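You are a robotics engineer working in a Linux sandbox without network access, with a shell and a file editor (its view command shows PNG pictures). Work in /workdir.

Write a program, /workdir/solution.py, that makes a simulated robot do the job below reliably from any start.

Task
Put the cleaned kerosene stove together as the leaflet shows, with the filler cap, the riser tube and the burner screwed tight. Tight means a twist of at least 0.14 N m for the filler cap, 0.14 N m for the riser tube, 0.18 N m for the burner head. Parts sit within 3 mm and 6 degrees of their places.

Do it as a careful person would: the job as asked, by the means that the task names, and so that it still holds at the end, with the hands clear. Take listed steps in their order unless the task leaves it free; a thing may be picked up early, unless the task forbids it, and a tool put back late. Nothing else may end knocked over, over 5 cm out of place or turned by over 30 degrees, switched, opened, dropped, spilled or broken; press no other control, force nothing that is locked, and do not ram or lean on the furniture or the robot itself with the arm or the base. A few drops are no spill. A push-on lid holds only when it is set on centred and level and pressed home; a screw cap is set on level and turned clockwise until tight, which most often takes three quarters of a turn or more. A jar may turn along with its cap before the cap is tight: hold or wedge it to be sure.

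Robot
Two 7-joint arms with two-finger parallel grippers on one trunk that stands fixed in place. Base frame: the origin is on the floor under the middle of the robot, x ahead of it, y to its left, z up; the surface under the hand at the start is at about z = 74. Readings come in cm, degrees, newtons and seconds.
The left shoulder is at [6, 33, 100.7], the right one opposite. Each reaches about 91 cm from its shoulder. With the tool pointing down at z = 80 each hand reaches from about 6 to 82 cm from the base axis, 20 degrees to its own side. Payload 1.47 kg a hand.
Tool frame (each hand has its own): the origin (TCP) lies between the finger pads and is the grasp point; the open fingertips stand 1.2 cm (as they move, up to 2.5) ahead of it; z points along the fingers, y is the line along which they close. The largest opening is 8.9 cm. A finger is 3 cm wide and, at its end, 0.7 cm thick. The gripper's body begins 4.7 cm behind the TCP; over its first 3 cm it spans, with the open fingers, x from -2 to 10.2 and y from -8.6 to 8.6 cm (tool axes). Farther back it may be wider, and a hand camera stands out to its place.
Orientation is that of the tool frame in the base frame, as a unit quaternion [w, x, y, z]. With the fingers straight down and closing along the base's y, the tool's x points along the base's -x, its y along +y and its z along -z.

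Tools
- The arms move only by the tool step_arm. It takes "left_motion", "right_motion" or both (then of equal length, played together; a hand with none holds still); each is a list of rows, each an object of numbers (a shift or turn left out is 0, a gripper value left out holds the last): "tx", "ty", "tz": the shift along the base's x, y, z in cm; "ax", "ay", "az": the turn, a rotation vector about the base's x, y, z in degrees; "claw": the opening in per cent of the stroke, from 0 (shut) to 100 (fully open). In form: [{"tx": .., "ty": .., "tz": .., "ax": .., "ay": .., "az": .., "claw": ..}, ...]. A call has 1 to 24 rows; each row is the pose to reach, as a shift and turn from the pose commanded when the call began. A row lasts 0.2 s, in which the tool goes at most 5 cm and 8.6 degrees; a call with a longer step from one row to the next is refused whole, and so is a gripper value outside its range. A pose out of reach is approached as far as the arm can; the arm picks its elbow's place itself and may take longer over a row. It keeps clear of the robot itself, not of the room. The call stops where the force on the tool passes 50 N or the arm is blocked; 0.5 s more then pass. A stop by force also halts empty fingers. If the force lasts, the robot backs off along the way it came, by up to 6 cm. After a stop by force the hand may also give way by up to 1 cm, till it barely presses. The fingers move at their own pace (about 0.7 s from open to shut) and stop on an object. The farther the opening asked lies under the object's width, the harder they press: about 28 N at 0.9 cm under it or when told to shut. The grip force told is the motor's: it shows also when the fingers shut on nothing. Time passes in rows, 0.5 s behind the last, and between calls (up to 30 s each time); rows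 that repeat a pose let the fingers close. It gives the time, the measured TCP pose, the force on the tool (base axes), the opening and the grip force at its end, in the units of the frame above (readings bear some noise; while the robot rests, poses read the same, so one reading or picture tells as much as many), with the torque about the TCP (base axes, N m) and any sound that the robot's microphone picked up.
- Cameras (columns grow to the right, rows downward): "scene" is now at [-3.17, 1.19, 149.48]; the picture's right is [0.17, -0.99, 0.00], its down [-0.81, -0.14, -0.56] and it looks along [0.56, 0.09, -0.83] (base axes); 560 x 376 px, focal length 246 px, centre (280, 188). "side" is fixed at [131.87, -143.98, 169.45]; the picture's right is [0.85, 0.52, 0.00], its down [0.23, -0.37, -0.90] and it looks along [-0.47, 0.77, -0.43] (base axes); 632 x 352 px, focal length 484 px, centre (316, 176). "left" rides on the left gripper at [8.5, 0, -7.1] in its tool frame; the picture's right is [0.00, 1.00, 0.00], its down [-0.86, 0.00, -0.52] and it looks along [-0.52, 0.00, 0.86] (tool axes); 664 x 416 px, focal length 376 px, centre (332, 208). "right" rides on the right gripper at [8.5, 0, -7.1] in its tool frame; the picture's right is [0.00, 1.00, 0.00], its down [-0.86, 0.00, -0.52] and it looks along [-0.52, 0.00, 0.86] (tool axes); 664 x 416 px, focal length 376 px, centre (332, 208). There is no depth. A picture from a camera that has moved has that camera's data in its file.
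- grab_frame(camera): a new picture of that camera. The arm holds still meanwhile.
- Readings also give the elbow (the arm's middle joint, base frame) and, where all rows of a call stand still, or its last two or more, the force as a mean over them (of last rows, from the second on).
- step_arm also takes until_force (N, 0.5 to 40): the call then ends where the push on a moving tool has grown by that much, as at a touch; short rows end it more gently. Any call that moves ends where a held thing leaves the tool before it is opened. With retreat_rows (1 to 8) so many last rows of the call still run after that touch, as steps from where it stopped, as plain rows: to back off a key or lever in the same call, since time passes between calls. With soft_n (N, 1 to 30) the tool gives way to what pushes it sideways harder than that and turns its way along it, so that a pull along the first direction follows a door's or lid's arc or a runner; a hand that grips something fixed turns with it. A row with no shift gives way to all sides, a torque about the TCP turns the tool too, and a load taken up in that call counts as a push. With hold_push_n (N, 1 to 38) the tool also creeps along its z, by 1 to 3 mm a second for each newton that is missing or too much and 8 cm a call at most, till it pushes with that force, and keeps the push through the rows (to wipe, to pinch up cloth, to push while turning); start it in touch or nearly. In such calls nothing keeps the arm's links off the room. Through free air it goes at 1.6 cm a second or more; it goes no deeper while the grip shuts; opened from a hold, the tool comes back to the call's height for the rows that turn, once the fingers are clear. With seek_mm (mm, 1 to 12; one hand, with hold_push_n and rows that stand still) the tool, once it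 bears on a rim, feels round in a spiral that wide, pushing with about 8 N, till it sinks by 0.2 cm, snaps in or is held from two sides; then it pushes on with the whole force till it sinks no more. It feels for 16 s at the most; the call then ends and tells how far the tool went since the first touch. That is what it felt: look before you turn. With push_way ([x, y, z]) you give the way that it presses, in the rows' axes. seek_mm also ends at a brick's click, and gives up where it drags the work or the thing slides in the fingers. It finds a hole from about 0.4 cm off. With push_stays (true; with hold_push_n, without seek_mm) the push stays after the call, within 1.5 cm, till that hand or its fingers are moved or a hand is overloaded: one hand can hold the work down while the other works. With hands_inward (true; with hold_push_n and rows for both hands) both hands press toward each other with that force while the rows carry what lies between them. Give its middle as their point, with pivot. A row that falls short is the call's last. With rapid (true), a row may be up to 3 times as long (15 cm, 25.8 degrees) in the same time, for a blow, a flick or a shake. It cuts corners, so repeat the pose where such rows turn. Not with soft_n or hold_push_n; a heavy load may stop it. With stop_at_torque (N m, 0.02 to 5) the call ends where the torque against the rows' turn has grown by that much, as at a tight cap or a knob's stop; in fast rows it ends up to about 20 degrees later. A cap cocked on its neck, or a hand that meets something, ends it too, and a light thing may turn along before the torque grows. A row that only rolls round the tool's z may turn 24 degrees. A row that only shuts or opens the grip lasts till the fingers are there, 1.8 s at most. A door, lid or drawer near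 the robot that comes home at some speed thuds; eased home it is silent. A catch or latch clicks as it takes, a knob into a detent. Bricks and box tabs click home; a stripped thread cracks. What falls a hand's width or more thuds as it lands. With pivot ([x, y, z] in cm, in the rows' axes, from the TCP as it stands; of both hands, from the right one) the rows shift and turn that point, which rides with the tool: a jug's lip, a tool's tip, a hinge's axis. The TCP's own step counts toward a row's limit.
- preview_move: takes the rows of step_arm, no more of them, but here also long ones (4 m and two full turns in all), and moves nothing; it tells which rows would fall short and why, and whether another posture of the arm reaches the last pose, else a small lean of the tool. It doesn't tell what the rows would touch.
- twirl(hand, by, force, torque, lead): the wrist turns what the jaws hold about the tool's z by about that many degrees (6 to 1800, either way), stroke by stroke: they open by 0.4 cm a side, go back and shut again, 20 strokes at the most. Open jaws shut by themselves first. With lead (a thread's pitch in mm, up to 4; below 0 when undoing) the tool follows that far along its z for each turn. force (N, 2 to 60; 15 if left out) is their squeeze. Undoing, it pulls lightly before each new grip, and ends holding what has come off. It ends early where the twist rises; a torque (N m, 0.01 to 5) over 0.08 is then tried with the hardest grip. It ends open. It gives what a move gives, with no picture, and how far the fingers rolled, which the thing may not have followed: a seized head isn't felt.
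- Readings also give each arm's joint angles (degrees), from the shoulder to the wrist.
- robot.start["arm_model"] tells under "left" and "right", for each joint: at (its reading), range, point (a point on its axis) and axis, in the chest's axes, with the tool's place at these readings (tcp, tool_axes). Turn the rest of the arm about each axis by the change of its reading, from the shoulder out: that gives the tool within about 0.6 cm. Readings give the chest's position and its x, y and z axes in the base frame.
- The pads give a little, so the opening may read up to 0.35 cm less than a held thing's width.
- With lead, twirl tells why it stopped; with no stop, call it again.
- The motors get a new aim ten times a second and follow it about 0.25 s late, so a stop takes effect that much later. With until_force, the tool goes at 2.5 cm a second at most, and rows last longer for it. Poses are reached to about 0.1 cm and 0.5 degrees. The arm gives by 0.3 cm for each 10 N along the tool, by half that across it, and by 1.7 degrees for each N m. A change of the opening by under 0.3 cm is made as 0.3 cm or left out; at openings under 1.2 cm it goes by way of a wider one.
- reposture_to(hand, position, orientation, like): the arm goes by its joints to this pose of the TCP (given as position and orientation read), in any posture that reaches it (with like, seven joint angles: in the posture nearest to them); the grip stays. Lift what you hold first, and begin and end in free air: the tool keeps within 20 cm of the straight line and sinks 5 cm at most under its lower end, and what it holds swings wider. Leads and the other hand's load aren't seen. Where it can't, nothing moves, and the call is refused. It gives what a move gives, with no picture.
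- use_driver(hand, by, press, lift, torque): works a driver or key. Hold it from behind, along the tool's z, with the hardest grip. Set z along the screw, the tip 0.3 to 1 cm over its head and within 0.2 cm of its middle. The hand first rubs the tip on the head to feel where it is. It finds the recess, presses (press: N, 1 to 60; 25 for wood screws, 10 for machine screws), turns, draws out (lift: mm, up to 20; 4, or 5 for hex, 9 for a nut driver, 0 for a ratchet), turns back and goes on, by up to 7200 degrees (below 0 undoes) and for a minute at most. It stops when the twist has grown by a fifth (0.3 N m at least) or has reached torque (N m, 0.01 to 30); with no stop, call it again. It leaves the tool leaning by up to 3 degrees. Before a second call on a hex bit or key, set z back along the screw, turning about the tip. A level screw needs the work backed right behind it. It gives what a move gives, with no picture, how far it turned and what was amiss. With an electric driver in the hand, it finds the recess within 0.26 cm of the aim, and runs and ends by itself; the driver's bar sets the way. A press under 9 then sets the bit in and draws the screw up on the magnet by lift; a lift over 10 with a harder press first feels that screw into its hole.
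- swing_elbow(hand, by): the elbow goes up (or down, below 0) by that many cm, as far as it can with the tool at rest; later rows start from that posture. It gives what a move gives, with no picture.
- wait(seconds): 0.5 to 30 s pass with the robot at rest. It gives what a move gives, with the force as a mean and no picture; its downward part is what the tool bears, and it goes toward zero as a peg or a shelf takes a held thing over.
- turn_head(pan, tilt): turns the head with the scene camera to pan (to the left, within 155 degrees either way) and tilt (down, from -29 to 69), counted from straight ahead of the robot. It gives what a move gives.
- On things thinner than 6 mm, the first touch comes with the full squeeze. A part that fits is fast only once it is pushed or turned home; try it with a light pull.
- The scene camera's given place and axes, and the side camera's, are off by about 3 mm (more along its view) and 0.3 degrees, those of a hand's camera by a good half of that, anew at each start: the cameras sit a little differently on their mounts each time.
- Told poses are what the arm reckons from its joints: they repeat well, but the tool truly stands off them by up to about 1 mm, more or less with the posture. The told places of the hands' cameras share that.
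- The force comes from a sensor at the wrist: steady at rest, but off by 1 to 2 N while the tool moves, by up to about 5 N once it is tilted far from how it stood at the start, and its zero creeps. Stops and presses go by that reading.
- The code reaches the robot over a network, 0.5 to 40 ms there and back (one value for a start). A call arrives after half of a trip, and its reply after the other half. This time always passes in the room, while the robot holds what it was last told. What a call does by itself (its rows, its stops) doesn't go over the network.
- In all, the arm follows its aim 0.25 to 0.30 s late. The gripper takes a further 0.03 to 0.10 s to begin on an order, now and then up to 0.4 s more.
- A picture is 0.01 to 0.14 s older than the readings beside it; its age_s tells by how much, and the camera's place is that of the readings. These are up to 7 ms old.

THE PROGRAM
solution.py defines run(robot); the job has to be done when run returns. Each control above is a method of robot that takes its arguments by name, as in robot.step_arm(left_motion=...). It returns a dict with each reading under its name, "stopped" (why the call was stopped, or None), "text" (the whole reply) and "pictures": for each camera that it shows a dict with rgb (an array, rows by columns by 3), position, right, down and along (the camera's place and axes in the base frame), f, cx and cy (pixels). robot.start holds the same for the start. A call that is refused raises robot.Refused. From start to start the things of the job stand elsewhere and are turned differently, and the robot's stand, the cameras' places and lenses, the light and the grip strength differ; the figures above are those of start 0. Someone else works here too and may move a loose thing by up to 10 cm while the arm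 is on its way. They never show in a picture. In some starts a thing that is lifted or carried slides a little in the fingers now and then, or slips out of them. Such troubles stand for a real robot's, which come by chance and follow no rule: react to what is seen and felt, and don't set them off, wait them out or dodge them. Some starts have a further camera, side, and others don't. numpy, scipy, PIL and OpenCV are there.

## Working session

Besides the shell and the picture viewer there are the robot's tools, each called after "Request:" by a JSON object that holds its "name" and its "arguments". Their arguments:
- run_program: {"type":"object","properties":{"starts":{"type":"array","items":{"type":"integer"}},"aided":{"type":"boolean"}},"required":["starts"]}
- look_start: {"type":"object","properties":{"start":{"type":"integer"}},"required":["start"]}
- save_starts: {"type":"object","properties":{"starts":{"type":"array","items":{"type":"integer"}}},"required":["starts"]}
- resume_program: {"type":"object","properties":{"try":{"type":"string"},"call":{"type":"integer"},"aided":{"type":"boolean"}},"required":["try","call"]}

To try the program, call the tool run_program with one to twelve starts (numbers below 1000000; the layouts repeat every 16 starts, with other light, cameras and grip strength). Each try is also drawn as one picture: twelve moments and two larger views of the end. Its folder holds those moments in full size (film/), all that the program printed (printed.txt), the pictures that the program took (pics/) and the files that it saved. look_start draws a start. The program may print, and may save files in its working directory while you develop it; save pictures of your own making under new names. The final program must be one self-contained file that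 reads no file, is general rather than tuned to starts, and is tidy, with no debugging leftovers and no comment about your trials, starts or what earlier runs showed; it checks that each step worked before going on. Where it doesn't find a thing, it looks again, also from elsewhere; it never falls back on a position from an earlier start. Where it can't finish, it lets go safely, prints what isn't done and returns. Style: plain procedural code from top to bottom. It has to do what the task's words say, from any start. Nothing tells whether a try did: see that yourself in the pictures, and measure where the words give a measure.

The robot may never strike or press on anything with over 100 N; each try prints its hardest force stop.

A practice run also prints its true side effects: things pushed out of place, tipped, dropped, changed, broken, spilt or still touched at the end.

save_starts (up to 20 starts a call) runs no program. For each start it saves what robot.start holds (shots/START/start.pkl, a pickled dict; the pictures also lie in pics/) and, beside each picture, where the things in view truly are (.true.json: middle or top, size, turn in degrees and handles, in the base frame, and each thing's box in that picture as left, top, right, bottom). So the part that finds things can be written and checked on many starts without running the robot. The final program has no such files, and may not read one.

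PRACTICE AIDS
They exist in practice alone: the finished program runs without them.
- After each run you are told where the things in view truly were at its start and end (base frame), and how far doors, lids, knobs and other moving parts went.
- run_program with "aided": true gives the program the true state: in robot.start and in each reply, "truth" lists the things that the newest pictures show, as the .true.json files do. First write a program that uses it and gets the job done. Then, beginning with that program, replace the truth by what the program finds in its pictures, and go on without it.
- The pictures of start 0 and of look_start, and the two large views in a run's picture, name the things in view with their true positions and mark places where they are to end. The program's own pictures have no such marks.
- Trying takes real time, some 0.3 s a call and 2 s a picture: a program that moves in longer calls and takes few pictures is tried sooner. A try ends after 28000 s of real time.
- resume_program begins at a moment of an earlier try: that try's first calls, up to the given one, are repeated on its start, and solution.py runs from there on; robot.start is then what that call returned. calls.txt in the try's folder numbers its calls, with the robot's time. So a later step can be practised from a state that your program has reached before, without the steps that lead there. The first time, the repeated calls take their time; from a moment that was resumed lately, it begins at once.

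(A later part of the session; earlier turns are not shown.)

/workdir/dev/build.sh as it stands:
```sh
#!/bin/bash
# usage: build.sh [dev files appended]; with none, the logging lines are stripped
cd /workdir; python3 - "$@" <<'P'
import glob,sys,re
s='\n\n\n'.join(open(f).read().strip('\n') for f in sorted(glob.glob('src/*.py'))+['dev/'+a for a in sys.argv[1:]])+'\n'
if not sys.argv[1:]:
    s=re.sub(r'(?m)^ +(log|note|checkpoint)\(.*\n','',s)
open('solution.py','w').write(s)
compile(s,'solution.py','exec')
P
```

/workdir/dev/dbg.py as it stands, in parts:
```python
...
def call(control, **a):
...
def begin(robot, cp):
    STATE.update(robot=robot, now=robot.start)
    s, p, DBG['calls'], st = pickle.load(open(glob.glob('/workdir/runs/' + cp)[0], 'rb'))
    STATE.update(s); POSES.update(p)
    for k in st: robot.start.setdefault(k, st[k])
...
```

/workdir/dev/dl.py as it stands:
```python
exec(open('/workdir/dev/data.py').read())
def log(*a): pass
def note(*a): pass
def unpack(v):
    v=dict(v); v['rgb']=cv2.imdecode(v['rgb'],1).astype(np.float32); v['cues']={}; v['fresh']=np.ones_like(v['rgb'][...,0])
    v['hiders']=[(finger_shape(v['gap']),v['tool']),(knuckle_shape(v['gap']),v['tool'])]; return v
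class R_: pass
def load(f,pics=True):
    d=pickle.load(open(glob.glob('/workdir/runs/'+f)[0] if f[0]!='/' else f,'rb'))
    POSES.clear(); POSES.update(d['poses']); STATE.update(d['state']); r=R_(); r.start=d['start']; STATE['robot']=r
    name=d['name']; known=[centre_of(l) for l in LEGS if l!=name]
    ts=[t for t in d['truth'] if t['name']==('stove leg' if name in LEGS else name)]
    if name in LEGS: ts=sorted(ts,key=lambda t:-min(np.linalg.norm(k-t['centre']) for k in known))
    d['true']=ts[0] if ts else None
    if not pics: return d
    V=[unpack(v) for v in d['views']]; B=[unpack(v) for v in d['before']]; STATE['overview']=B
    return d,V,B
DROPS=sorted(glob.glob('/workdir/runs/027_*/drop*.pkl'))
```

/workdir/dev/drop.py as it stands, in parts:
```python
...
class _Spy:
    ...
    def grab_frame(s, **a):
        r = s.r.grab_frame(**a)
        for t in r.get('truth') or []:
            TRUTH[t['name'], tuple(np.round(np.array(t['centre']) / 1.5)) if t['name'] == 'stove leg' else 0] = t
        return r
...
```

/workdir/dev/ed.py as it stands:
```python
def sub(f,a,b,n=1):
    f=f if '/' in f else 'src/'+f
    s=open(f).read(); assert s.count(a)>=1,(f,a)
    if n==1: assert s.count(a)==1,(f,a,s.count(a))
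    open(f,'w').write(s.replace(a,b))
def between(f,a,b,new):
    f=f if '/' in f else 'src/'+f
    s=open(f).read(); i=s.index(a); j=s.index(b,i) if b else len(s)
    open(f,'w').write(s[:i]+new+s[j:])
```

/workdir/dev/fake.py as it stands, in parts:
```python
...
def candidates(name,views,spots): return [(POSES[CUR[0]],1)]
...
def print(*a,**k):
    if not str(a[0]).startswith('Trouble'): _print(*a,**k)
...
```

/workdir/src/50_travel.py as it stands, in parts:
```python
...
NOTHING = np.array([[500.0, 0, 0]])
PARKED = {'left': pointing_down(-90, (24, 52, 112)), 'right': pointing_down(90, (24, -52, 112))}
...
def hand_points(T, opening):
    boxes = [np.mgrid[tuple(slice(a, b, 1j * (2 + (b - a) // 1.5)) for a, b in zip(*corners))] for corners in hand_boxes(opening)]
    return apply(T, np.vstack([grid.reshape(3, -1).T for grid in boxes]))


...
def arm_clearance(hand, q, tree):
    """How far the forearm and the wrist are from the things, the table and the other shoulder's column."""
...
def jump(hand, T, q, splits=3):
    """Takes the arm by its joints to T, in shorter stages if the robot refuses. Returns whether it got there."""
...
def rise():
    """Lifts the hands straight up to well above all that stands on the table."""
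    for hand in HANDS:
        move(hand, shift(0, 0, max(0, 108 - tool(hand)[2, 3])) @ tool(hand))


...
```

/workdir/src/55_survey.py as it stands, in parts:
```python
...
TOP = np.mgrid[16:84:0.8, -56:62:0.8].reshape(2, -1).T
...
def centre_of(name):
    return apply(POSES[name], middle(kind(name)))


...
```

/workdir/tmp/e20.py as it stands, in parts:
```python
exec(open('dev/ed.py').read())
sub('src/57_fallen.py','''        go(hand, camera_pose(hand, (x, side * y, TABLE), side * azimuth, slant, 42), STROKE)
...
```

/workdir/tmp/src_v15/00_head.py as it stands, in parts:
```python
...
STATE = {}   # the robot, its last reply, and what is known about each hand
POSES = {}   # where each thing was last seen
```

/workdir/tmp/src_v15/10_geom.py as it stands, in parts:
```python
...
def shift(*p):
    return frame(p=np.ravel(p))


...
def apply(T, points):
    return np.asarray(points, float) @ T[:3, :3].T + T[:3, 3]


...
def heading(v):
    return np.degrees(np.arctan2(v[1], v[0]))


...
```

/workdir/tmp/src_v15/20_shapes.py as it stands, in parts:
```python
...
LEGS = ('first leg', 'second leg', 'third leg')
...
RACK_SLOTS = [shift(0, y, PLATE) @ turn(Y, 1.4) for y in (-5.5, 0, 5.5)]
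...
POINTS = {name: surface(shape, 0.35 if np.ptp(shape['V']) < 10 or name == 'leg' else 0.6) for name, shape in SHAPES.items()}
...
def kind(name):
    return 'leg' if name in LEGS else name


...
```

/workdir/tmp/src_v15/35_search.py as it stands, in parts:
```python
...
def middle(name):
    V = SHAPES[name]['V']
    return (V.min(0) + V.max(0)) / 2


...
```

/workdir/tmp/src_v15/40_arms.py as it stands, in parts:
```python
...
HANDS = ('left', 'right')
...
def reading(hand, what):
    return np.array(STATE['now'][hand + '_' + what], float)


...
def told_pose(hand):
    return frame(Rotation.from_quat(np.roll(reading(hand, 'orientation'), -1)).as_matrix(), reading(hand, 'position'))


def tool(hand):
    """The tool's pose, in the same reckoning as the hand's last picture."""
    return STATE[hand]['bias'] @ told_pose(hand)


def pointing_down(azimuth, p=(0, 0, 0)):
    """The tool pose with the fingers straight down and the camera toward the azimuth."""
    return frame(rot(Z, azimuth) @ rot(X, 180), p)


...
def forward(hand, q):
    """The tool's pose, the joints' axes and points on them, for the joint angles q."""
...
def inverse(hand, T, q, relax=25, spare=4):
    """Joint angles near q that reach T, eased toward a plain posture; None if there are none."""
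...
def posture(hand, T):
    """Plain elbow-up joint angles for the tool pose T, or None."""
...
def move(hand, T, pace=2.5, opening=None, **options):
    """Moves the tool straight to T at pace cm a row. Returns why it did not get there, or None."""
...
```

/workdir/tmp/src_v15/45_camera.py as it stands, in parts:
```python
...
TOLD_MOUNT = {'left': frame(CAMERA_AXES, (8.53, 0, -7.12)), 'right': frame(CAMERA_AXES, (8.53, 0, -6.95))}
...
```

```bash
cd /workdir && sed -n 176,192p runs/041_start7/log.txt | cut -c1-220; echo ----; head -12 runs/046_start7/log.txt | cut -c1-220; head -140 runs/046_start7/calls.txt | tail -9; for r in 042 043 044 045; do echo "== $r"; sed -n '/^def run(robot):/h;/^def run(robot):/!H;${x;p}' runs/${r}_start7/solution.py | head -16; cat runs/${r}_start7/printed.txt | cut -c1-400; tail -n +132 runs/${r}_start7/calls.txt | head; done
```

```text
126 repo l  p[58.99 15.16 88.72] f[-0.1 -0.2 -1. ] m[ 0.01 -0.02  0.02] g2.83/24 
127 step l  p[61.16 16.13 86.93] f[-0.3 -0.1 -0.5] m[-0.02  0.   -0.01] g2.83/24 
128 step l  p[61.14 16.13 86.93] f[-0.1 -0.1 -0.7] m[-0.01  0.01  0.  ] g2.83/24 
129 step l {'until_force': 7} p[61.3  16.19 84.35] f[-0.7  0.5 -1.7] m[-0.02 -0.08 -0.05] g2.83/24 stopped in row 8 (left hand): the force on the tool changed by as much as was asked; the c
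  lowered -0.08
130 step l  p[61.16 16.11 84.51] f[-0.2  0.1 -0.5] m[ 0.   -0.05 -0.01] g3.77/0 
131 step l  p[57.48 14.59 87.54] f[-0.4 -0.1 -0.4] m[ 0.02 -0.06  0.  ] g3.77/0 
== checkpoint put filler cap call 131 t 315.4 18:32:05
turning 0.79 left 118 180 [60.84  3.07 84.8 ] [-0.15  0.63 -0.77] 2.14
132 step l  p[57.44 14.6  93.53] f[-0.4 -0.1 -0.4] m[ 0.02 -0.07 -0.01] g3.77/0 
133 repo l  p[ 23.76  51.95 112.03] f[-0.2  0.   0.1] m[ 0.   -0.02 -0.01] g3.77/0 
134 repo r  p[61.53  0.03 88.57] f[ 0.   0.3 -0.5] m[-0.02  0.09  0.04] g8.84/0 
135 step r  p[61.54  0.03 88.61] f[-0.1  0.4 -0.4] m[-0.03  0.07  0.03] g6.16/0 
136 look right
  seen tank 0.65 [58.3  12.47 79.31] tilt 0.0 -77.0
137 step r  p[60.89  1.12 86.94] f[ 0.   0.3 -0.4] m[-0.01  0.08  0.03] g3.95/0 
138 step r {'until_force': 4} p[60.49  2.99 84.63] f[ 0.1  0.3 -0.4] m[-0.01  0.09  0.04] g3.95/0 
----
turning 0.79 left 118 180 [60.84  3.07 84.8 ] [-0.15  0.63 -0.77] 2.14
132 step l  p[57.52 14.54 93.42] f[-0.3  0.  -0.4] m[ 0.01 -0.07 -0.01] g3.77/0 
133 repo l  p[ 23.76  51.95 112.03] f[-0.1 -0.3 -0.1] m[ 0.05 -0.01  0.  ] g3.77/0 
134 repo r  p[61.54  0.05 88.58] f[ 0.2  0.2 -0.3] m[-0.01  0.08  0.04] g8.84/0 
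135 step r  p[61.55  0.02 88.58] f[ 0.3  0.2 -0.3] m[-0.01  0.1   0.05] g6.16/0 
136 look right
  seen tank 0.64 [58.39 12.61 79.29] tilt 0.0 -76.4
137 step r  p[61.07  1.24 86.92] f[-0.1  0.3 -0.2] m[-0.04  0.07  0.03] g3.95/0 
138 step r {'until_force': 4} p[60.62  3.14 84.6 ] f[ 0.4  0.2 -0.2] m[-0.01  0.12  0.07] g3.95/0 
139 step r  p[60.63  3.14 84.62] f[0.4 0.3 0.1] m[-0.02  0.03  0.14] g2.24/27 
140 repo l  p[62.58 16.71 93.17] f[-0.5 -0.1  0. ] m[ 0.02 -0.07  0.  ] g3.77/0 
141 step l  p[62.57 16.73 93.17] f[-0.5 -0.2 -0.1] m[ 0.02 -0.07  0.  ] g4.84/0 
132 315.0 s step_arm
133 319.7 s step_arm
134 322.8 s reposture_to
135 326.4 s reposture_to
136 327.6 s step_arm
137 327.6 s grab_frame
138 329.0 s step_arm
139 330.9 s step_arm
140 332.3 s step_arm
== 042
def run(robot):
    begin(robot, '041_start7/cp_put_filler_cap.pkl')
    print(reading('left', 'position'), reading('left', 'joint angles'))
    robot.grab_frame(camera='scene')
    r = jump('left', PARKED['left'], posture('left', PARKED['left']))
    print([l for l in STATE['now']['text'].split('\n') if not l.startswith(('right_', 'chest', 'head'))])
    robot.grab_frame(camera='scene')
[57.48 14.61 93.43] [ 31.    5.2  -0.8 129.1 -81.2  40.3 -62.2]
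['time_s: 321.9', 'left_position: [23.81, 52.03, 111.99]', 'left_orientation: [-0.001, -0.707, 0.707, 0.0]', 'left_force: [-0.3, -0.4, -0.1]', 'left_wrist_torque: [0.06, -0.04, -0.01]', 'left_finger_gap: 3.77', 'left_grasp_force: 0.2', 'left_joint angles: [-42.8, -40.6, -2.5, 126.2, -1.6, 94.5, -134.8]', 'left_elbow: [-5.2, 22.89, 126.41]']
132 315.0 s step_arm
133 319.3 s step_arm
134 319.3 s grab_frame
135 321.9 s reposture_to
136 321.9 s grab_frame
== 043
def run(robot):
    begin(robot, '041_start7/cp_put_filler_cap.pkl')
    q0, q1 = reading('left', 'joint angles'), posture('left', PARKED['left'])
    for a in (0.1, 0.15, 0.2, 0.25, 0.3, 0.4, 0.5, 0.7, 1):
        q = q0 + a * (q1 - q0)
        jump('left', forward('left', q)[0], q)
        r = robot.grab_frame(camera='scene')
        print(a, reading('left', 'position'), reading('left', 'force'), [t['centre'] for t in r['truth'] if t['name'] in ('leg rack', 'pump plunger')])
0.1 [58.59 23.88 96.87] [-0.2  0.1 -0.4] [[59.7, 42.4, 78.4], [56.7, 37.5, 75.9]]
0.15 [58.24 28.36 98.51] [-0.5 -0.1 -0.4] [[59.7, 42.4, 78.4], [56.7, 37.5, 75.9]]
0.2 [ 57.5   32.77 100.  ] [-0.3  0.2  0.1] [[59.7, 42.4, 78.4], [56.7, 37.5, 75.9]]
0.25 [ 56.25  36.94 101.27] [-0.3  0.   0.1] [[59.7, 42.4, 78.4], [56.7, 37.5, 75.9]]
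0.3 [ 54.54  40.75 102.47] [-0.6  0.4  0.5] [[59.7, 42.4, 78.4], [56.7, 37.5, 75.9]]
0.4 [ 50.08  47.08 104.4 ] [-0.1  0.1  0. ] [[59.7, 42.4, 78.4], [56.7, 37.5, 75.9]]
0.5 [ 44.86  51.69 105.96] [-0.1  0.4  0.2] [[59.7, 42.4, 78.4], [56.7, 37.5, 75.9]]
0.7 [ 34.35  55.6  108.2 ] [-0.2  0.   0. ] [[59.7, 42.4, 78.4], [56.7, 37.5, 75.9]]
1 [ 23.76  51.88 111.99] [-0.3 -0.2 -0.3] [[59.7, 42.4, 78.4]]
132 315.4 s step_arm
133 319.3 s step_arm
134 321.0 s reposture_to
135 321.1 s grab_frame
136 321.9 s reposture_to
137 322.0 s grab_frame
138 322.8 s reposture_to
139 322.9 s grab_frame
140 324.7 s reposture_to
141 324.7 s grab_frame
== 044
def run(robot):
    begin(robot, '041_start7/cp_put_filler_cap.pkl')
    A, q0, q1 = told_pose('left'), reading('left', 'joint angles'), posture('left', PARKED['left'])
    STATE['left']['sent'] = A; A = tool('left')
    for up in (12, 8, 5, 3, 1.5, 0):
        move('left', shift(0, 0, up) @ A); t = STATE['now']['time_s']
        jump('left', PARKED['left'], q1); t = STATE['now']['time_s'] - t
        r = robot.grab_frame(camera='scene')
        c = [t['centre'] for t in r['truth'] if t['name'] == 'stove leg']
        print(up, round(t, 1), c)
        if abs(c[0][1] - 35.5) > 0.5: break
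        P = shift(0, 0, 14) @ A
        jump('left', P, posture('left', P))
12 2.2 [[48.2, 35.6, 84.3], [53.7, 35.5, 84.3], [59.2, 35.5, 84.3]]
8 2.4 [[48.2, 35.6, 84.3], [53.7, 35.5, 84.3], [59.2, 35.5, 84.3]]
5 2.4 [[48.2, 35.6, 84.3], [53.7, 35.5, 84.3], [59.2, 35.5, 84.3]]
3 2.7 [[48.2, 35.6, 84.3], [53.7, 35.5, 84.3], [59.2, 35.5, 84.3]]
1.5 2.3 [[48.2, 35.6, 84.3], [53.7, 35.5, 84.3], [59.2, 35.5, 84.3]]
0 2.6 [[48.2, 35.6, 84.3], [53.7, 35.5, 84.3], [59.2, 35.5, 84.3]]
132 315.4 s step_arm
133 319.3 s step_arm
134 321.3 s step_arm
135 323.5 s reposture_to
136 323.6 s grab_frame
137 325.9 s reposture_to
138 327.5 s step_arm
139 329.9 s reposture_to
140 329.9 s grab_frame
141 333.0 s reposture_to
== 045
def run(robot):
    begin(robot, '041_start7/cp_put_filler_cap.pkl')
    call('wait', seconds=3)
    r = robot.grab_frame(camera='scene'); print([t['centre'] for t in r['truth'] if t['name'] == 'stove leg'])
    t = STATE['now']['time_s']
    jump('left', PARKED['left'], posture('left', PARKED['left']))
    r = robot.grab_frame(camera='scene')
    print(STATE['now']['time_s'] - t, reading('left', 'joint angles'), [t['centre'] for t in r['truth'] if t['name'] == 'stove leg'])
[[48.2, 35.6, 84.3], [53.7, 35.5, 84.3], [59.2, 35.5, 84.3]]
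2.599999999999966 [ -42.6  -40.8   -2.5  126.4   -1.7   94.3 -134.6] [[48.2, 35.6, 84.3], [53.7, 35.5, 84.3], [59.2, 35.5, 84.3]]
132 315.4 s step_arm
133 319.3 s step_arm
134 322.8 s wait
135 322.9 s grab_frame
136 325.4 s reposture_to
137 325.4 s grab_frame
```

```bash
cd /workdir && export OMP_NUM_THREADS=1 && cat > tmp/w12.py <<'E'
exec(open('/workdir/dev/dl.py').read())
run='/workdir/runs/041_start7'
s,p,_,st=pickle.load(open(run+'/cp_put_filler_cap.pkl','rb')); STATE.update(s); POSES.update(p); r=R_(); r.start=st; STATE['robot']=r
L=lambda k: unpack(pickle.load(open(f'{run}/v{k:03d}.pkl','rb'))[0])
print('old',centre_of('rack'),heading(POSES['rack'][:3,0]))
T,m=candidates('rack',[L(136),L(143),L(197),L(199)],TOP)[0]; print('new',apply(T,middle('rack')),heading(T[:3,0]),m)
print([ (T@sl)[:3,3].round(1) for sl in RACK_SLOTS])
legs=np.vstack([apply(POSES[n],POINTS[kind(n)]) for n in LEGS]); tree=cKDTree(legs)
q0=np.array([31,5.2,-0.8,129.1,-81.2,40.3,-62.2]); q1=np.array([-42.8,-40.6,-2.5,126.2,-1.6,94.5,-134.8])
for a in np.arange(0,0.5,0.03):
    q=q0+a*(q1-q0); T,_,J=forward('left',q); hp=hand_points(T,3.77); d,i=tree.query(hp); k=np.argmin(d)
    print('%.2f'%a,T[:3,3].round(1),'z',T[:3,2].round(2),'x',T[:3,0].round(2),'gap %.1f'%d[k],'own',apply(np.linalg.inv(T),hp[k]).round(1),'lowest %.1f'%hp[:,2].min(),'arm %.1f'%arm_clearance('left',q,tree))
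E
python3 tmp/w12.py; ls runs/042_start7 runs/042_start7/pics runs/042_start7/film | head -40
```

```text
old [56.78 37.45 75.84] 89.48931178990742
new [48.24 48.99 75.76] 65.5982456415926 0.43975392393010615
[array([48.9, 44.3, 74.7]), array([43.9, 46.6, 74.7]), array([38.9, 48.9, 74.7])]
0.00 [57.5 14.7 93.4] z [ 0.73  0.31 -0.6 ] x [-0.55 -0.24 -0.8 ] gap 14.6 own [-1.6  4.6 -0.7] lowest 88.5 arm 21.4
0.03 [58.1 17.4 94.5] z [ 0.71  0.37 -0.6 ] x [-0.54 -0.27 -0.8 ] gap 12.3 own [-1.6  4.6 -0.7] lowest 89.6 arm 22.5
0.06 [58.5 20.2 95.6] z [ 0.68  0.41 -0.6 ] x [-0.52 -0.3  -0.8 ] gap 9.7 own [-1.5  2.6  2.4] lowest 90.7 arm 23.6
0.09 [58.7 22.9 96.7] z [ 0.65  0.46 -0.6 ] x [-0.5  -0.33 -0.8 ] gap 7.4 own [-1.5  2.6  2.4] lowest 91.8 arm 24.7
0.12 [58.7 25.6 97.7] z [ 0.62  0.5  -0.61] x [-0.49 -0.36 -0.8 ] gap 5.3 own [0.5 2.6 2.4] lowest 92.8 arm 25.8
0.15 [58.5 28.3 98.6] z [ 0.58  0.54 -0.61] x [-0.47 -0.39 -0.79] gap 3.8 own [1.5 2.6 2.4] lowest 93.8 arm 12.4
0.18 [58.1 30.9 99.5] z [ 0.53  0.58 -0.62] x [-0.46 -0.42 -0.78] gap 3.6 own [1.5 1.9 2.4] lowest 94.8 arm 11.9
0.21 [ 57.5  33.5 100.4] z [ 0.49  0.6  -0.63] x [-0.44 -0.45 -0.78] gap 3.8 own [ 1.5 -1.9  2.4] lowest 95.8 arm 11.5
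0.24 [ 56.7  35.9 101.2] z [ 0.44  0.63 -0.64] x [-0.43 -0.48 -0.77] gap 4.7 own [ 1.6 -2.6  2.4] lowest 96.7 arm 11.5
0.27 [ 55.8  38.3 101.9] z [ 0.39  0.65 -0.65] x [-0.41 -0.51 -0.75] gap 5.1 own [10.3  2.6 -5.6] lowest 97.6 arm 11.6
0.30 [ 54.8  40.5 102.6] z [ 0.35  0.66 -0.67] x [-0.4  -0.54 -0.74] gap 5.3 own [10.3  1.3 -5.6] lowest 98.5 arm 12.0
0.33 [ 53.6  42.5 103.2] z [ 0.3   0.67 -0.68] x [-0.38 -0.57 -0.73] gap 5.8 own [10.3 -0.  -5.6] lowest 99.4 arm 12.7
0.36 [ 52.3  44.5 103.8] z [ 0.25  0.67 -0.7 ] x [-0.36 -0.6  -0.71] gap 6.5 own [10.3 -2.6 -5.6] lowest 100.2 arm 33.3
0.39 [ 50.9  46.3 104.4] z [ 0.2   0.67 -0.72] x [-0.35 -0.64 -0.69] gap 7.3 own [10.3 -2.6 -5.6] lowest 101.0 arm 34.1
0.42 [ 49.5  47.9 104.9] z [ 0.16  0.66 -0.74] x [-0.33 -0.67 -0.67] gap 8.5 own [10.3 -2.6 -5.6] lowest 101.8 arm 34.9
0.45 [ 47.9  49.4 105.4] z [ 0.11  0.65 -0.75] x [-0.31 -0.7  -0.65] gap 9.8 own [10.3 -2.6 -5.6] lowest 102.2 arm 35.7
0.48 [ 46.4  50.7 105.8] z [ 0.07  0.63 -0.77] x [-0.29 -0.73 -0.62] gap 11.2 own [10.3 -2.6 -5.6] lowest 102.6 arm 36.4
runs/042_start7:
calls.txt
film
film.png
log.txt
pics
printed.txt
solution.py

runs/042_start7/film:
00_0s.png
01_21s.png
02_33s.png
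03_93s.png
04_111s.png
05_127s.png
06_160s.png
07_189s.png
08_231s.png
09_277s.png
10_308s.png
11_322s.png

runs/042_start7/pics:
161_scene.json
161_scene.png
163_scene.json
163_scene.png
```

```bash
cd /workdir && cat > dev/t_graze.py <<'E'
def run(robot):
    begin(robot, '041_start7/cp_put_filler_cap.pkl')
    q0, q1 = reading('left', 'joint angles'), posture('left', PARKED['left'])
    STATE['left']['sent'] = told_pose('left'); A = tool('left')
    print(A[:3, 3], q0)
    for n, up in enumerate((0, 0, 0, 0, 0, 0, -1, -1, -2, -2, -3, -3, -4, -5, -6, -7)):
        if n:
            P = shift(0, 0, 14) @ A; jump('left', P, inverse('left', P, q0, 0, 0))
            P = shift(0, 0, up - 3) @ A; jump('left', P, inverse('left', P, q0, 0, 0))
            move('left', shift(0, 0, up) @ A)
        q, t = reading('left', 'joint angles'), STATE['now']['time_s']
        jump('left', PARKED['left'], q1); t = STATE['now']['time_s'] - t
        r = robot.grab_frame(camera='scene')
        c = [t['centre'] for t in r['truth'] if t['name'] == 'stove leg']
        print(up, q.round(), round(t, 1), c)
        if abs(c[0][1] - 35.5) > 0.5: break
E
dev/build.sh dbg.py t_graze.py
```

```text
(no output)
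```

Request:
{"name": "resume_program", "arguments": {"try": "041_start7", "call": 133, "aided": true}}

```text
start 7: the program ran to its end; ended at 322 s after 2 calls; force stops 0; side effects: none; picture: runs/048_start7/film.png
truly, at the start (base frame, cm): stove tank middle [58.4, 12.7, 79.4], turned 13.0 degrees; spirit cup middle [43.5, -15.0, 75.4], turned -90.0 degrees; flame ring middle [52.0, -7.5, 75.7], turned -90.0 degrees; flame cap middle [50.9, -18.4, 75.9], turned -28.0 degrees; pump plunger middle [59.7, 42.4, 78.4], turned 118.0 degrees; stove leg middle [48.2, 35.6, 84.3], turned -91.0 degrees; stove leg middle [53.7, 35.5, 84.3], turned -91.0 degrees; stove leg middle [59.2, 35.5, 84.3], turned -91.0 degrees; pan ring middle [64.0, -15.0, 76.1], turned -90.0 degrees; filler cap middle [52.1, -25.7, 75.6], turned -5.0 degrees; riser tube middle [47.0, -26.2, 76.1], turned -24.0 degrees; burner head middle [43.5, -6.5, 77.2], turned -90.0 degrees; leg rack middle [56.7, 37.5, 75.9], turned -91.0 degrees; burner parts board middle [56.5, -15.0, 74.8], turned -90.0 degrees
truly, at the end (base frame, cm): stove tank middle [58.4, 12.7, 79.4], turned 14.0 degrees; spirit cup middle [43.5, -15.0, 75.4], turned -90.0 degrees; flame ring middle [52.0, -7.5, 75.7], turned -90.0 degrees; flame cap middle [50.9, -18.4, 75.9], turned -28.0 degrees; pump plunger middle [51.6, 47.7, 75.9], turned -158.0 degrees; stove leg middle [39.7, 51.5, 84.3], turned -117.0 degrees; stove leg middle [44.6, 49.0, 84.3], turned -117.0 degrees; stove leg middle [49.5, 46.4, 84.3], turned -117.0 degrees; pan ring middle [64.0, -15.0, 76.1], turned -90.0 degrees; filler cap middle [62.8, 16.8, 82.7], turned -177.0 degrees; riser tube middle [47.1, -26.4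, 76.2], turned -36.0 degrees; burner head middle [43.5, -6.5, 77.2], turned -90.0 degrees; leg rack middle [48.5, 49.2, 75.9], turned -117.0 degrees
[57.63 14.55 93.49] [ 31.    5.2  -0.8 129.1 -81.2  40.3 -62.2]
0 [ 31.   5.  -1. 129. -81.  40. -62.] 2.7 [[39.7, 51.5, 84.3], [44.6, 49.0, 84.3], [49.5, 46.4, 84.3]]
```

```bash
cd /workdir && python3 - <<'E'
exec(open('dev/ed.py').read())
sub('dev/t_graze.py',"    print(A[:3, 3], q0)\n","    print(A[:3, 3], q0); call('wait', seconds=3)\n")
sub('dev/t_graze.py',"up - 3) @ A","up - 5) @ A")
sub('dev/t_graze.py',"(0, 0, 0, 0, 0, 0, -1, -1, -2, -2, -3, -3, -4, -5, -6, -7)","(0, 0, 0, 0, 0, 0, 0, 0, -1, -1, -2, -2, -3, -3, -4, -4, -5, -6, -7)")
sub('dev/t_graze.py',"P = shift(0, 0, up - 5) @ A","P = shift(0, 0, max(up - 5, -7.5)) @ A")
E
dev/build.sh dbg.py t_graze.py
```

```text
(no output)
```

Request:
{"name": "resume_program", "arguments": {"try": "041_start7", "call": 133, "aided": true}}

```text
start 7: the program ran to its end; ended at 420 s after 58 calls; force stops 0; side effects: none; picture: runs/049_start7/film.png
truly, at the start (base frame, cm): stove tank middle [58.4, 12.7, 79.4], turned 13.0 degrees; spirit cup middle [43.5, -15.0, 75.4], turned -90.0 degrees; flame ring middle [52.0, -7.5, 75.7], turned -90.0 degrees; flame cap middle [50.9, -18.4, 75.9], turned -28.0 degrees; pump plunger middle [59.7, 42.4, 78.4], turned 118.0 degrees; stove leg middle [48.2, 35.6, 84.3], turned -91.0 degrees; stove leg middle [53.7, 35.5, 84.3], turned -91.0 degrees; stove leg middle [59.2, 35.5, 84.3], turned -91.0 degrees; pan ring middle [64.0, -15.0, 76.1], turned -90.0 degrees; filler cap middle [52.1, -25.7, 75.6], turned -5.0 degrees; riser tube middle [47.0, -26.2, 76.1], turned -24.0 degrees; burner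 head middle [43.5, -6.5, 77.2], turned -90.0 degrees; leg rack middle [56.7, 37.5, 75.9], turned -91.0 degrees; burner parts board middle [56.5, -15.0, 74.8], turned -90.0 degrees
truly, at the end (base frame, cm): stove tank middle [58.4, 12.7, 79.4], turned 14.0 degrees; spirit cup middle [43.5, -15.0, 75.4], turned -90.0 degrees; flame ring middle [52.0, -7.5, 75.7], turned -90.0 degrees; flame cap middle [50.9, -18.4, 75.9], turned -28.0 degrees; pump plunger middle [59.6, 43.1, 78.4], turned 117.0 degrees; stove leg middle [48.2, 36.4, 84.3], turned -92.0 degrees; stove leg middle [53.0, 36.2, 84.3], turned -92.0 degrees; stove leg middle [59.1, 36.0, 84.3], turned -92.0 degrees; pan ring middle [64.0, -15.0, 76.1], turned -90.0 degrees; filler cap middle [62.8, 16.8, 82.7], turned -177.0 degrees; riser tube middle [47.1, -26.4, 76.2], turned -36.0 degrees; burner head middle [43.5, -6.5, 77.2], turned -90.0 degrees
[57.63 14.55 93.49] [ 31.    5.2  -0.8 129.1 -81.2  40.3 -62.2]
0 [ 31.   5.  -1. 129. -81.  40. -62.] 2.7 [[48.2, 35.6, 84.3], [53.7, 35.5, 84.3], [59.2, 35.5, 84.3]]
0 [ 27.   5.   4. 129. -81.  41. -62.] 2.5 [[48.2, 35.6, 84.3], [53.7, 35.5, 84.3], [59.2, 35.5, 84.3]]
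0 [ 30.   5.   0. 129. -81.  41. -62.] 2.9 [[48.2, 35.6, 84.3], [53.7, 35.5, 84.3], [59.2, 35.5, 84.3]]
0 [ 31.   5.  -0. 129. -81.  41. -62.] 2.4 [[48.2, 35.6, 84.3], [53.7, 35.5, 84.3], [59.2, 35.5, 84.3]]
0 [ 27.   5.   4. 129. -82.  41. -62.] 2.5 [[48.2, 35.6, 84.3], [53.7, 35.5, 84.3], [59.2, 35.5, 84.3]]
0 [ 27.   5.   3. 129. -82.  41. -62.] 2.5 [[48.2, 35.6, 84.3], [53.7, 35.5, 84.3], [59.2, 35.5, 84.3]]
0 [ 27.   5.   4. 129. -81.  41. -62.] 2.5 [[48.2, 35.6, 84.3], [53.7, 35.5, 84.3], [59.2, 35.5, 84.3]]
0 [ 26.   5.   4. 129. -81.  41. -62.] 2.8 [[48.2, 35.6, 84.3], [53.7, 35.5, 84.3], [59.2, 35.5, 84.3]]
-1 [ 32.   6.  -2. 129. -82.  40. -60.] 2.8 [[48.2, 35.6, 84.3], [53.7, 35.5, 84.3], [59.2, 35.5, 84.3]]
-1 [ 27.   6.   4. 129. -83.  40. -60.] 2.5 [[48.2, 35.6, 84.3], [53.7, 35.5, 84.3], [59.2, 35.5, 84.3]]
-2 [ 27.   8.   3. 129. -84.  41. -58.] 2.5 [[48.2, 35.6, 84.3], [53.7, 35.5, 84.3], [59.2, 35.5, 84.3]]
-2 [ 28.   8.   2. 129. -84.  40. -58.] 2.8 [[48.2, 36.4, 84.3], [53.0, 36.2, 84.3], [59.1, 36.0, 84.3]]
```

```bash
cd /workdir && echo 0 > tmp/variant && cat > dev/t_graze.py <<'E'
def run(robot):
    begin(robot, '041_start7/cp_put_filler_cap.pkl')
    n = int(open('/workdir/tmp/variant').read()); open('/workdir/tmp/variant', 'w').write(str(n + 1))
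    q0, q1 = reading('left', 'joint angles'), posture('left', PARKED['left']); t = STATE['now']['time_s']
    if n == 0:
        P = shift(0, 0, 15) @ PARKED['left']; jump('left', P, posture('left', P))
    elif n == 1:
        for a in (0.5, 1):
            q = q0 + a * (q1 - q0); jump('left', forward('left', q)[0], q)
    elif n == 2:
        time.sleep(0.15); jump('left', PARKED['left'], q1)
    else:
        jump('left', PARKED['left'], q1)
    print('variant', n, t, STATE['now']['time_s'], reading('left', 'joint angles'), q1)
    r = robot.grab_frame(camera='scene')
    print([t['centre'] for t in r['truth'] if t['name'] == 'stove leg'])
E
dev/build.sh dbg.py t_graze.py
```

```text
(no output)
```

Request:
{"name": "resume_program", "arguments": {"try": "041_start7", "call": 133, "aided": true}}

```text
start 7: the program ran to its end; ended at 322 s after 2 calls; force stops 0; side effects: none; picture: runs/050_start7/film.png
truly, at the start (base frame, cm): stove tank middle [58.4, 12.7, 79.4], turned 13.0 degrees; spirit cup middle [43.5, -15.0, 75.4], turned -90.0 degrees; flame ring middle [52.0, -7.5, 75.7], turned -90.0 degrees; flame cap middle [50.9, -18.4, 75.9], turned -28.0 degrees; pump plunger middle [59.7, 42.4, 78.4], turned 118.0 degrees; stove leg middle [48.2, 35.6, 84.3], turned -91.0 degrees; stove leg middle [53.7, 35.5, 84.3], turned -91.0 degrees; stove leg middle [59.2, 35.5, 84.3], turned -91.0 degrees; pan ring middle [64.0, -15.0, 76.1], turned -90.0 degrees; filler cap middle [52.1, -25.7, 75.6], turned -5.0 degrees; riser tube middle [47.0, -26.2, 76.1], turned -24.0 degrees; burner head middle [43.5, -6.5, 77.2], turned -90.0 degrees; leg rack middle [56.7, 37.5, 75.9], turned -91.0 degrees; burner parts board middle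 [56.5, -15.0, 74.8], turned -90.0 degrees
truly, at the end (base frame, cm): stove tank middle [58.4, 12.7, 79.4], turned 14.0 degrees; spirit cup middle [43.5, -15.0, 75.4], turned -90.0 degrees; flame ring middle [52.0, -7.5, 75.7], turned -90.0 degrees; flame cap middle [50.9, -18.4, 75.9], turned -28.0 degrees; pump plunger middle [59.7, 42.4, 78.4], turned 118.0 degrees; stove leg middle [48.2, 35.6, 84.3], turned -91.0 degrees; stove leg middle [53.7, 35.5, 84.3], turned -91.0 degrees; stove leg middle [59.2, 35.5, 84.3], turned -91.0 degrees; pan ring middle [64.0, -15.0, 76.1], turned -90.0 degrees; filler cap middle [62.8, 16.8, 82.7], turned -177.0 degrees; riser tube middle [47.1, -26.4, 76.2], turned -36.0 degrees; burner head middle [43.5, -6.5, 77.2], turned -90.0 degrees
variant 0 319.3 322.2 [ -42.7  -27.2   -2.3   90.1   -1.1  116.8 -135.2] [ -46.55  -40.47   -0.    126.22    0.     94.25 -136.56]
[[48.2, 35.6, 84.3], [53.7, 35.5, 84.3], [59.2, 35.5, 84.3]]
```

Request:
{"name": "resume_program", "arguments": {"try": "041_start7", "call": 133, "aided": true}}

```text
start 7: the program ran to its end; ended at 324 s after 3 calls; force stops 0; side effects: none; picture: runs/051_start7/film.png
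truly, at the start (base frame, cm): stove tank middle [58.4, 12.7, 79.4], turned 13.0 degrees; spirit cup middle [43.5, -15.0, 75.4], turned -90.0 degrees; flame ring middle [52.0, -7.5, 75.7], turned -90.0 degrees; flame cap middle [50.9, -18.4, 75.9], turned -28.0 degrees; pump plunger middle [59.7, 42.4, 78.4], turned 118.0 degrees; stove leg middle [48.2, 35.6, 84.3], turned -91.0 degrees; stove leg middle [53.7, 35.5, 84.3], turned -91.0 degrees; stove leg middle [59.2, 35.5, 84.3], turned -91.0 degrees; pan ring middle [64.0, -15.0, 76.1], turned -90.0 degrees; filler cap middle [52.1, -25.7, 75.6], turned -5.0 degrees; riser tube middle [47.0, -26.2, 76.1], turned -24.0 degrees; burner head middle [43.5, -6.5, 77.2], turned -90.0 degrees; leg rack middle [56.7, 37.5, 75.9], turned -91.0 degrees; burner parts board middle [56.5, -15.0, 74.8], turned -90.0 degrees
truly, at the end (base frame, cm): stove tank middle [58.4, 12.7, 79.4], turned 14.0 degrees; spirit cup middle [43.5, -15.0, 75.4], turned -90.0 degrees; flame ring middle [52.0, -7.5, 75.7], turned -90.0 degrees; flame cap middle [50.9, -18.4, 75.9], turned -28.0 degrees; pump plunger middle [59.7, 42.4, 78.4], turned 118.0 degrees; stove leg middle [48.2, 35.6, 84.3], turned -91.0 degrees; stove leg middle [53.7, 35.5, 84.3], turned -91.0 degrees; stove leg middle [59.2, 35.5, 84.3], turned -91.0 degrees; pan ring middle [64.0, -15.0, 76.1], turned -90.0 degrees; filler cap middle [62.8, 16.8, 82.7], turned -177.0 degrees; riser tube middle [47.1, -26.4, 76.2], turned -36.0 degrees; burner head middle [43.5, -6.5, 77.2], turned -90.0 degrees
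variant 1 319.3 324.0 [ -42.7  -40.6   -2.3  126.1   -1.7   94.6 -134.6] [ -46.55  -40.47   -0.    126.22    0.     94.25 -136.56]
[[48.2, 35.6, 84.3], [53.7, 35.5, 84.3], [59.2, 35.5, 84.3]]
```

Request:
{"name": "resume_program", "arguments": {"try": "041_start7", "call": 133, "aided": true}}

```text
start 7: the program ran to its end; ended at 322 s after 2 calls; force stops 0; side effects: none; picture: runs/052_start7/film.png
truly, at the start (base frame, cm): stove tank middle [58.4, 12.7, 79.4], turned 13.0 degrees; spirit cup middle [43.5, -15.0, 75.4], turned -90.0 degrees; flame ring middle [52.0, -7.5, 75.7], turned -90.0 degrees; flame cap middle [50.9, -18.4, 75.9], turned -28.0 degrees; pump plunger middle [59.7, 42.4, 78.4], turned 118.0 degrees; stove leg middle [48.2, 35.6, 84.3], turned -91.0 degrees; stove leg middle [53.7, 35.5, 84.3], turned -91.0 degrees; stove leg middle [59.2, 35.5, 84.3], turned -91.0 degrees; pan ring middle [64.0, -15.0, 76.1], turned -90.0 degrees; filler cap middle [52.1, -25.7, 75.6], turned -5.0 degrees; riser tube middle [47.0, -26.2, 76.1], turned -24.0 degrees; burner head middle [43.5, -6.5, 77.2], turned -90.0 degrees; leg rack middle [56.7, 37.5, 75.9], turned -91.0 degrees; burner parts board middle [56.5, -15.0, 74.8], turned -90.0 degrees
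truly, at the end (base frame, cm): stove tank middle [58.4, 12.7, 79.4], turned 14.0 degrees; spirit cup middle [43.5, -15.0, 75.4], turned -90.0 degrees; flame ring middle [52.0, -7.5, 75.7], turned -90.0 degrees; flame cap middle [50.9, -18.4, 75.9], turned -28.0 degrees; pump plunger middle [52.4, 47.6, 75.9], turned -167.0 degrees; stove leg middle [39.7, 50.8, 84.3], turned -114.0 degrees; stove leg middle [44.8, 48.6, 84.3], turned -114.0 degrees; stove leg middle [49.8, 46.4, 84.3], turned -114.0 degrees; pan ring middle [64.0, -15.0, 76.1], turned -90.0 degrees; filler cap middle [62.8, 16.8, 82.7], turned -177.0 degrees; riser tube middle [47.1, -26.4, 76.2], turned -36.0 degrees; burner head middle [43.5, -6.5, 77.2], turned -90.0 degrees; leg rack middle [48.6, 49.0, 75.9], turned -114.0 degrees
variant 2 319.3 322.0 [ -42.8  -40.8   -2.6  126.4   -1.5   94.4 -134.5] [ -46.55  -40.47   -0.    126.22    0.     94.25 -136.56]
[[39.7, 50.8, 84.3], [44.8, 48.6, 84.3], [49.8, 46.4, 84.3]]
```

Request:
{"name": "resume_program", "arguments": {"try": "041_start7", "call": 133, "aided": true}}

```text
start 7: the program ran to its end; ended at 322 s after 2 calls; force stops 0; side effects: none; picture: runs/053_start7/film.png
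truly, at the start (base frame, cm): stove tank middle [58.4, 12.7, 79.4], turned 13.0 degrees; spirit cup middle [43.5, -15.0, 75.4], turned -90.0 degrees; flame ring middle [52.0, -7.5, 75.7], turned -90.0 degrees; flame cap middle [50.9, -18.4, 75.9], turned -28.0 degrees; pump plunger middle [59.7, 42.4, 78.4], turned 118.0 degrees; stove leg middle [48.2, 35.6, 84.3], turned -91.0 degrees; stove leg middle [53.7, 35.5, 84.3], turned -91.0 degrees; stove leg middle [59.2, 35.5, 84.3], turned -91.0 degrees; pan ring middle [64.0, -15.0, 76.1], turned -90.0 degrees; filler cap middle [52.1, -25.7, 75.6], turned -5.0 degrees; riser tube middle [47.0, -26.2, 76.1], turned -24.0 degrees; burner head middle [43.5, -6.5, 77.2], turned -90.0 degrees; leg rack middle [56.7, 37.5, 75.9], turned -91.0 degrees; burner parts board middle [56.5, -15.0, 74.8], turned -90.0 degrees
truly, at the end (base frame, cm): stove tank middle [58.4, 12.7, 79.4], turned 14.0 degrees; spirit cup middle [43.5, -15.0, 75.4], turned -90.0 degrees; flame ring middle [52.0, -7.5, 75.7], turned -90.0 degrees; flame cap middle [50.9, -18.4, 75.9], turned -28.0 degrees; pump plunger middle [51.6, 47.7, 75.9], turned -158.0 degrees; stove leg middle [39.7, 51.5, 84.3], turned -117.0 degrees; stove leg middle [44.6, 49.0, 84.3], turned -117.0 degrees; stove leg middle [49.5, 46.4, 84.3], turned -117.0 degrees; pan ring middle [64.0, -15.0, 76.1], turned -90.0 degrees; filler cap middle [62.8, 16.8, 82.7], turned -177.0 degrees; riser tube middle [47.1, -26.4, 76.2], turned -36.0 degrees; burner head middle [43.5, -6.5, 77.2], turned -90.0 degrees; leg rack middle [48.5, 49.2, 75.9], turned -117.0 degrees
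variant 3 319.3 322.0 [ -42.6  -40.9   -2.7  126.4   -1.6   94.3 -134.7] [ -46.55  -40.47   -0.    126.22    0.     94.25 -136.56]
[[39.7, 51.5, 84.3], [44.6, 49.0, 84.3], [49.5, 46.4, 84.3]]
```

```bash
cd /workdir
cat > dev/t_swing.py <<'E'
def run(robot):
    STATE.update(robot=robot, now=robot.start, clutter=NOTHING)
    for hand in HANDS:
        STATE[hand] = {'bias': np.eye(4), 'mount': TOLD_MOUNT[hand], 'sent': told_pose(hand), 'missed': [], 'load': None, 'holds tank': False}
    rise(); jump('right', PARKED['right'], posture('right', PARKED['right']))
    h = 'left'; q0 = np.array([31, 5.2, -0.8, 129.1, -81.2, 40.3, -62.2]); q1 = posture(h, PARKED[h])
    A = shift(0, 0, 16) @ forward(h, q0)[0]; q0 = inverse(h, A, q0, 0, 0)
    P = shift(0, 0, 8) @ PARKED[h]; q1 = posture(h, P)
    pairs = [(q0, q0 + s * (q1 - q0)) for s in (0.15, 0.3, 0.5, 0.7, 0.85, 1)]
    D = pointing_down(-90, (45, 35, 115)); qd = posture(h, D)
    pairs += [(qd, qd + d) for d in ([0, 0, 0, 0, 0, 0, 80], [0, 0, 0, 0, 0, 0, 150], [-40, 0, 0, 0, 0, 0, 0])]
    for a, b in pairs:
        jump(h, forward(h, a)[0], a); out = []
        for n in range(8):
            q = b if n % 2 == 0 else a; was = reading(h, 'joint angles'); t = STATE['now']['time_s']
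            jump(h, forward(h, q)[0], q); out.append('%.1f/%.0f' % (STATE['now']['time_s'] - t, np.abs(reading(h, 'joint angles') - was).max()))
        pts = np.array([forward(h, a + (b - a) * s)[0][:3, 3] for s in np.linspace(0, 1, 30)])
        print(np.round(b - a), 'bow %.1f' % cKDTree(np.linspace(pts[0], pts[-1], 200)).query(pts)[0].max(), ' '.join(out))
    print(STATE['now']['text'])
E
dev/build.sh dbg.py t_swing.py
```

```text
(no output)
```

Request:
{"name": "run_program", "arguments": {"starts": [7]}}

```text
start 7: the program ran to its end; ended at 185 s after 84 calls; force stops 0; side effects: none; picture: runs/054_start7/film.png
truly, at the start (base frame, cm): stove tank middle [58.4, 12.7, 79.4], turned 13.0 degrees; spirit cup middle [43.5, -15.0, 75.4], turned -90.0 degrees; flame ring middle [52.0, -7.5, 75.7], turned -90.0 degrees; flame cap middle [50.9, -18.4, 75.9], turned -28.0 degrees; pump plunger middle [59.7, 42.4, 78.4], turned 118.0 degrees; stove leg middle [48.2, 35.6, 84.3], turned -91.0 degrees; stove leg middle [53.7, 35.5, 84.3], turned -91.0 degrees; stove leg middle [59.2, 35.5, 84.3], turned -91.0 degrees; pan ring middle [64.0, -15.0, 76.1], turned -90.0 degrees; filler cap middle [52.1, -25.7, 75.6], turned -5.0 degrees; riser tube middle [47.0, -26.2, 76.1], turned -24.0 degrees; burner head middle [43.5, -6.5, 77.2], turned -90.0 degrees; leg rack middle [56.7, 37.5, 75.9], turned -91.0 degrees; burner parts board middle [56.5, -15.0, 74.8], turned -90.0 degrees
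truly, at the end (base frame, cm): stove tank middle [58.4, 12.7, 79.4], turned 13.0 degrees; spirit cup middle [43.5, -15.0, 75.4], turned -90.0 degrees; flame ring middle [52.0, -7.5, 75.7], turned -90.0 degrees; flame cap middle [50.9, -18.4, 75.9], turned -28.0 degrees; pump plunger middle [59.7, 42.4, 78.4], turned 118.0 degrees; stove leg middle [48.2, 35.6, 84.3], turned -91.0 degrees; stove leg middle [53.7, 35.5, 84.3], turned -91.0 degrees; stove leg middle [59.2, 35.5, 84.3], turned -91.0 degrees; pan ring middle [64.0, -15.0, 76.1], turned -90.0 degrees; filler cap middle [52.1, -25.7, 75.6], turned -5.0 degrees; riser tube middle [47.0, -26.2, 76.1], turned -24.0 degrees; burner head middle [43.5, -6.5, 77.2], turned -90.0 degrees; leg rack middle [56.7, 37.5, 75.9], turned -91.0 degrees
[-12.  -4.  -0.  -2.   9.   9.  -7.] bow 0.5 1.1/11 1.0/11 1.8/11 1.0/12 1.0/11 1.8/9 1.9/9 1.8/10
[-23.  -8.  -0.  -4.  18.  17. -14.] bow 2.0 2.0/21 2.1/21 2.0/21 1.2/22 1.2/23 2.0/23 1.4/22 1.3/21
[-39. -13.  -1.  -6.  30.  28. -23.] bow 5.0 2.3/37 2.3/37 1.5/38 1.5/37 1.5/38 1.5/38 2.3/37 2.4/37
[-54. -19.  -1.  -8.  42.  40. -32.] bow 8.5 2.6/53 2.7/52 1.7/51 1.9/52 1.8/52 1.8/53 2.5/53 2.7/52
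[-66. -23.  -1. -10.  51.  48. -39.] bow 11.4 2.2/63 2.8/64 2.8/64 2.8/62 2.8/62 2.8/63 2.8/63 2.8/62
[-77. -27.  -2. -12.  60.  57. -46.] bow 14.2 2.1/71 3.0/72 3.0/72 2.4/72 2.3/72 3.1/71 3.1/71 3.0/72
[ 0.  0.  0.  0.  0.  0. 80.] bow 0.0 2.3/80 2.4/79 2.3/79 2.3/79 2.3/79 2.4/79 2.3/79 2.3/79
[  0.   0.   0.   0.   0.   0. 150.] bow 0.0 3.6/148 3.7/149 3.7/149 3.7/148 3.7/149 3.7/149 3.6/149 3.7/149
[-40.   0.   0.   0.   0.   0.   0.] bow 2.4 2.4/41 2.4/41 2.4/41 2.4/42 2.4/42 2.3/41 1.6/42 1.6/43
time_s: 184.9
left_position: [45.01, 35.02, 115.01]
left_orientation: [-0.002, -0.707, 0.707, 0.001]
left_force: [-0.5, -0.3, -0.1]
left_wrist_torque: [0.04, -0.07, -0.01]
left_finger_gap: 8.89
left_grasp_force: 0.0
left_joint angles: [-2.0, -14.7, -0.8, 102.0, -0.2, 92.8, -92.8]
left_elbow: [3.71, 33.01, 130.41]
right_position: [23.98, -52.02, 112.01]
right_orientation: [0.002, 0.707, 0.708, 0.002]
right_force: [0.2, 0.0, -0.4]
right_wrist_torque: [-0.02, 0.04, -0.01]
right_finger_gap: 8.89
right_grasp_force: 0.1
right_joint angles: [-42.2, -40.7, -2.7, 126.3, -1.6, 94.1, -134.5]
right_elbow: [-5.41, -22.99, 126.29]
chest position: [0.01, -0.01, 100.71]
chest axes: [[1.0, -0.0001, 0.0], [0.0001, 1.0, 0.0001], [0.0, -0.0001, 1.0]]
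head pan, tilt: [8.3, 50.7]
```

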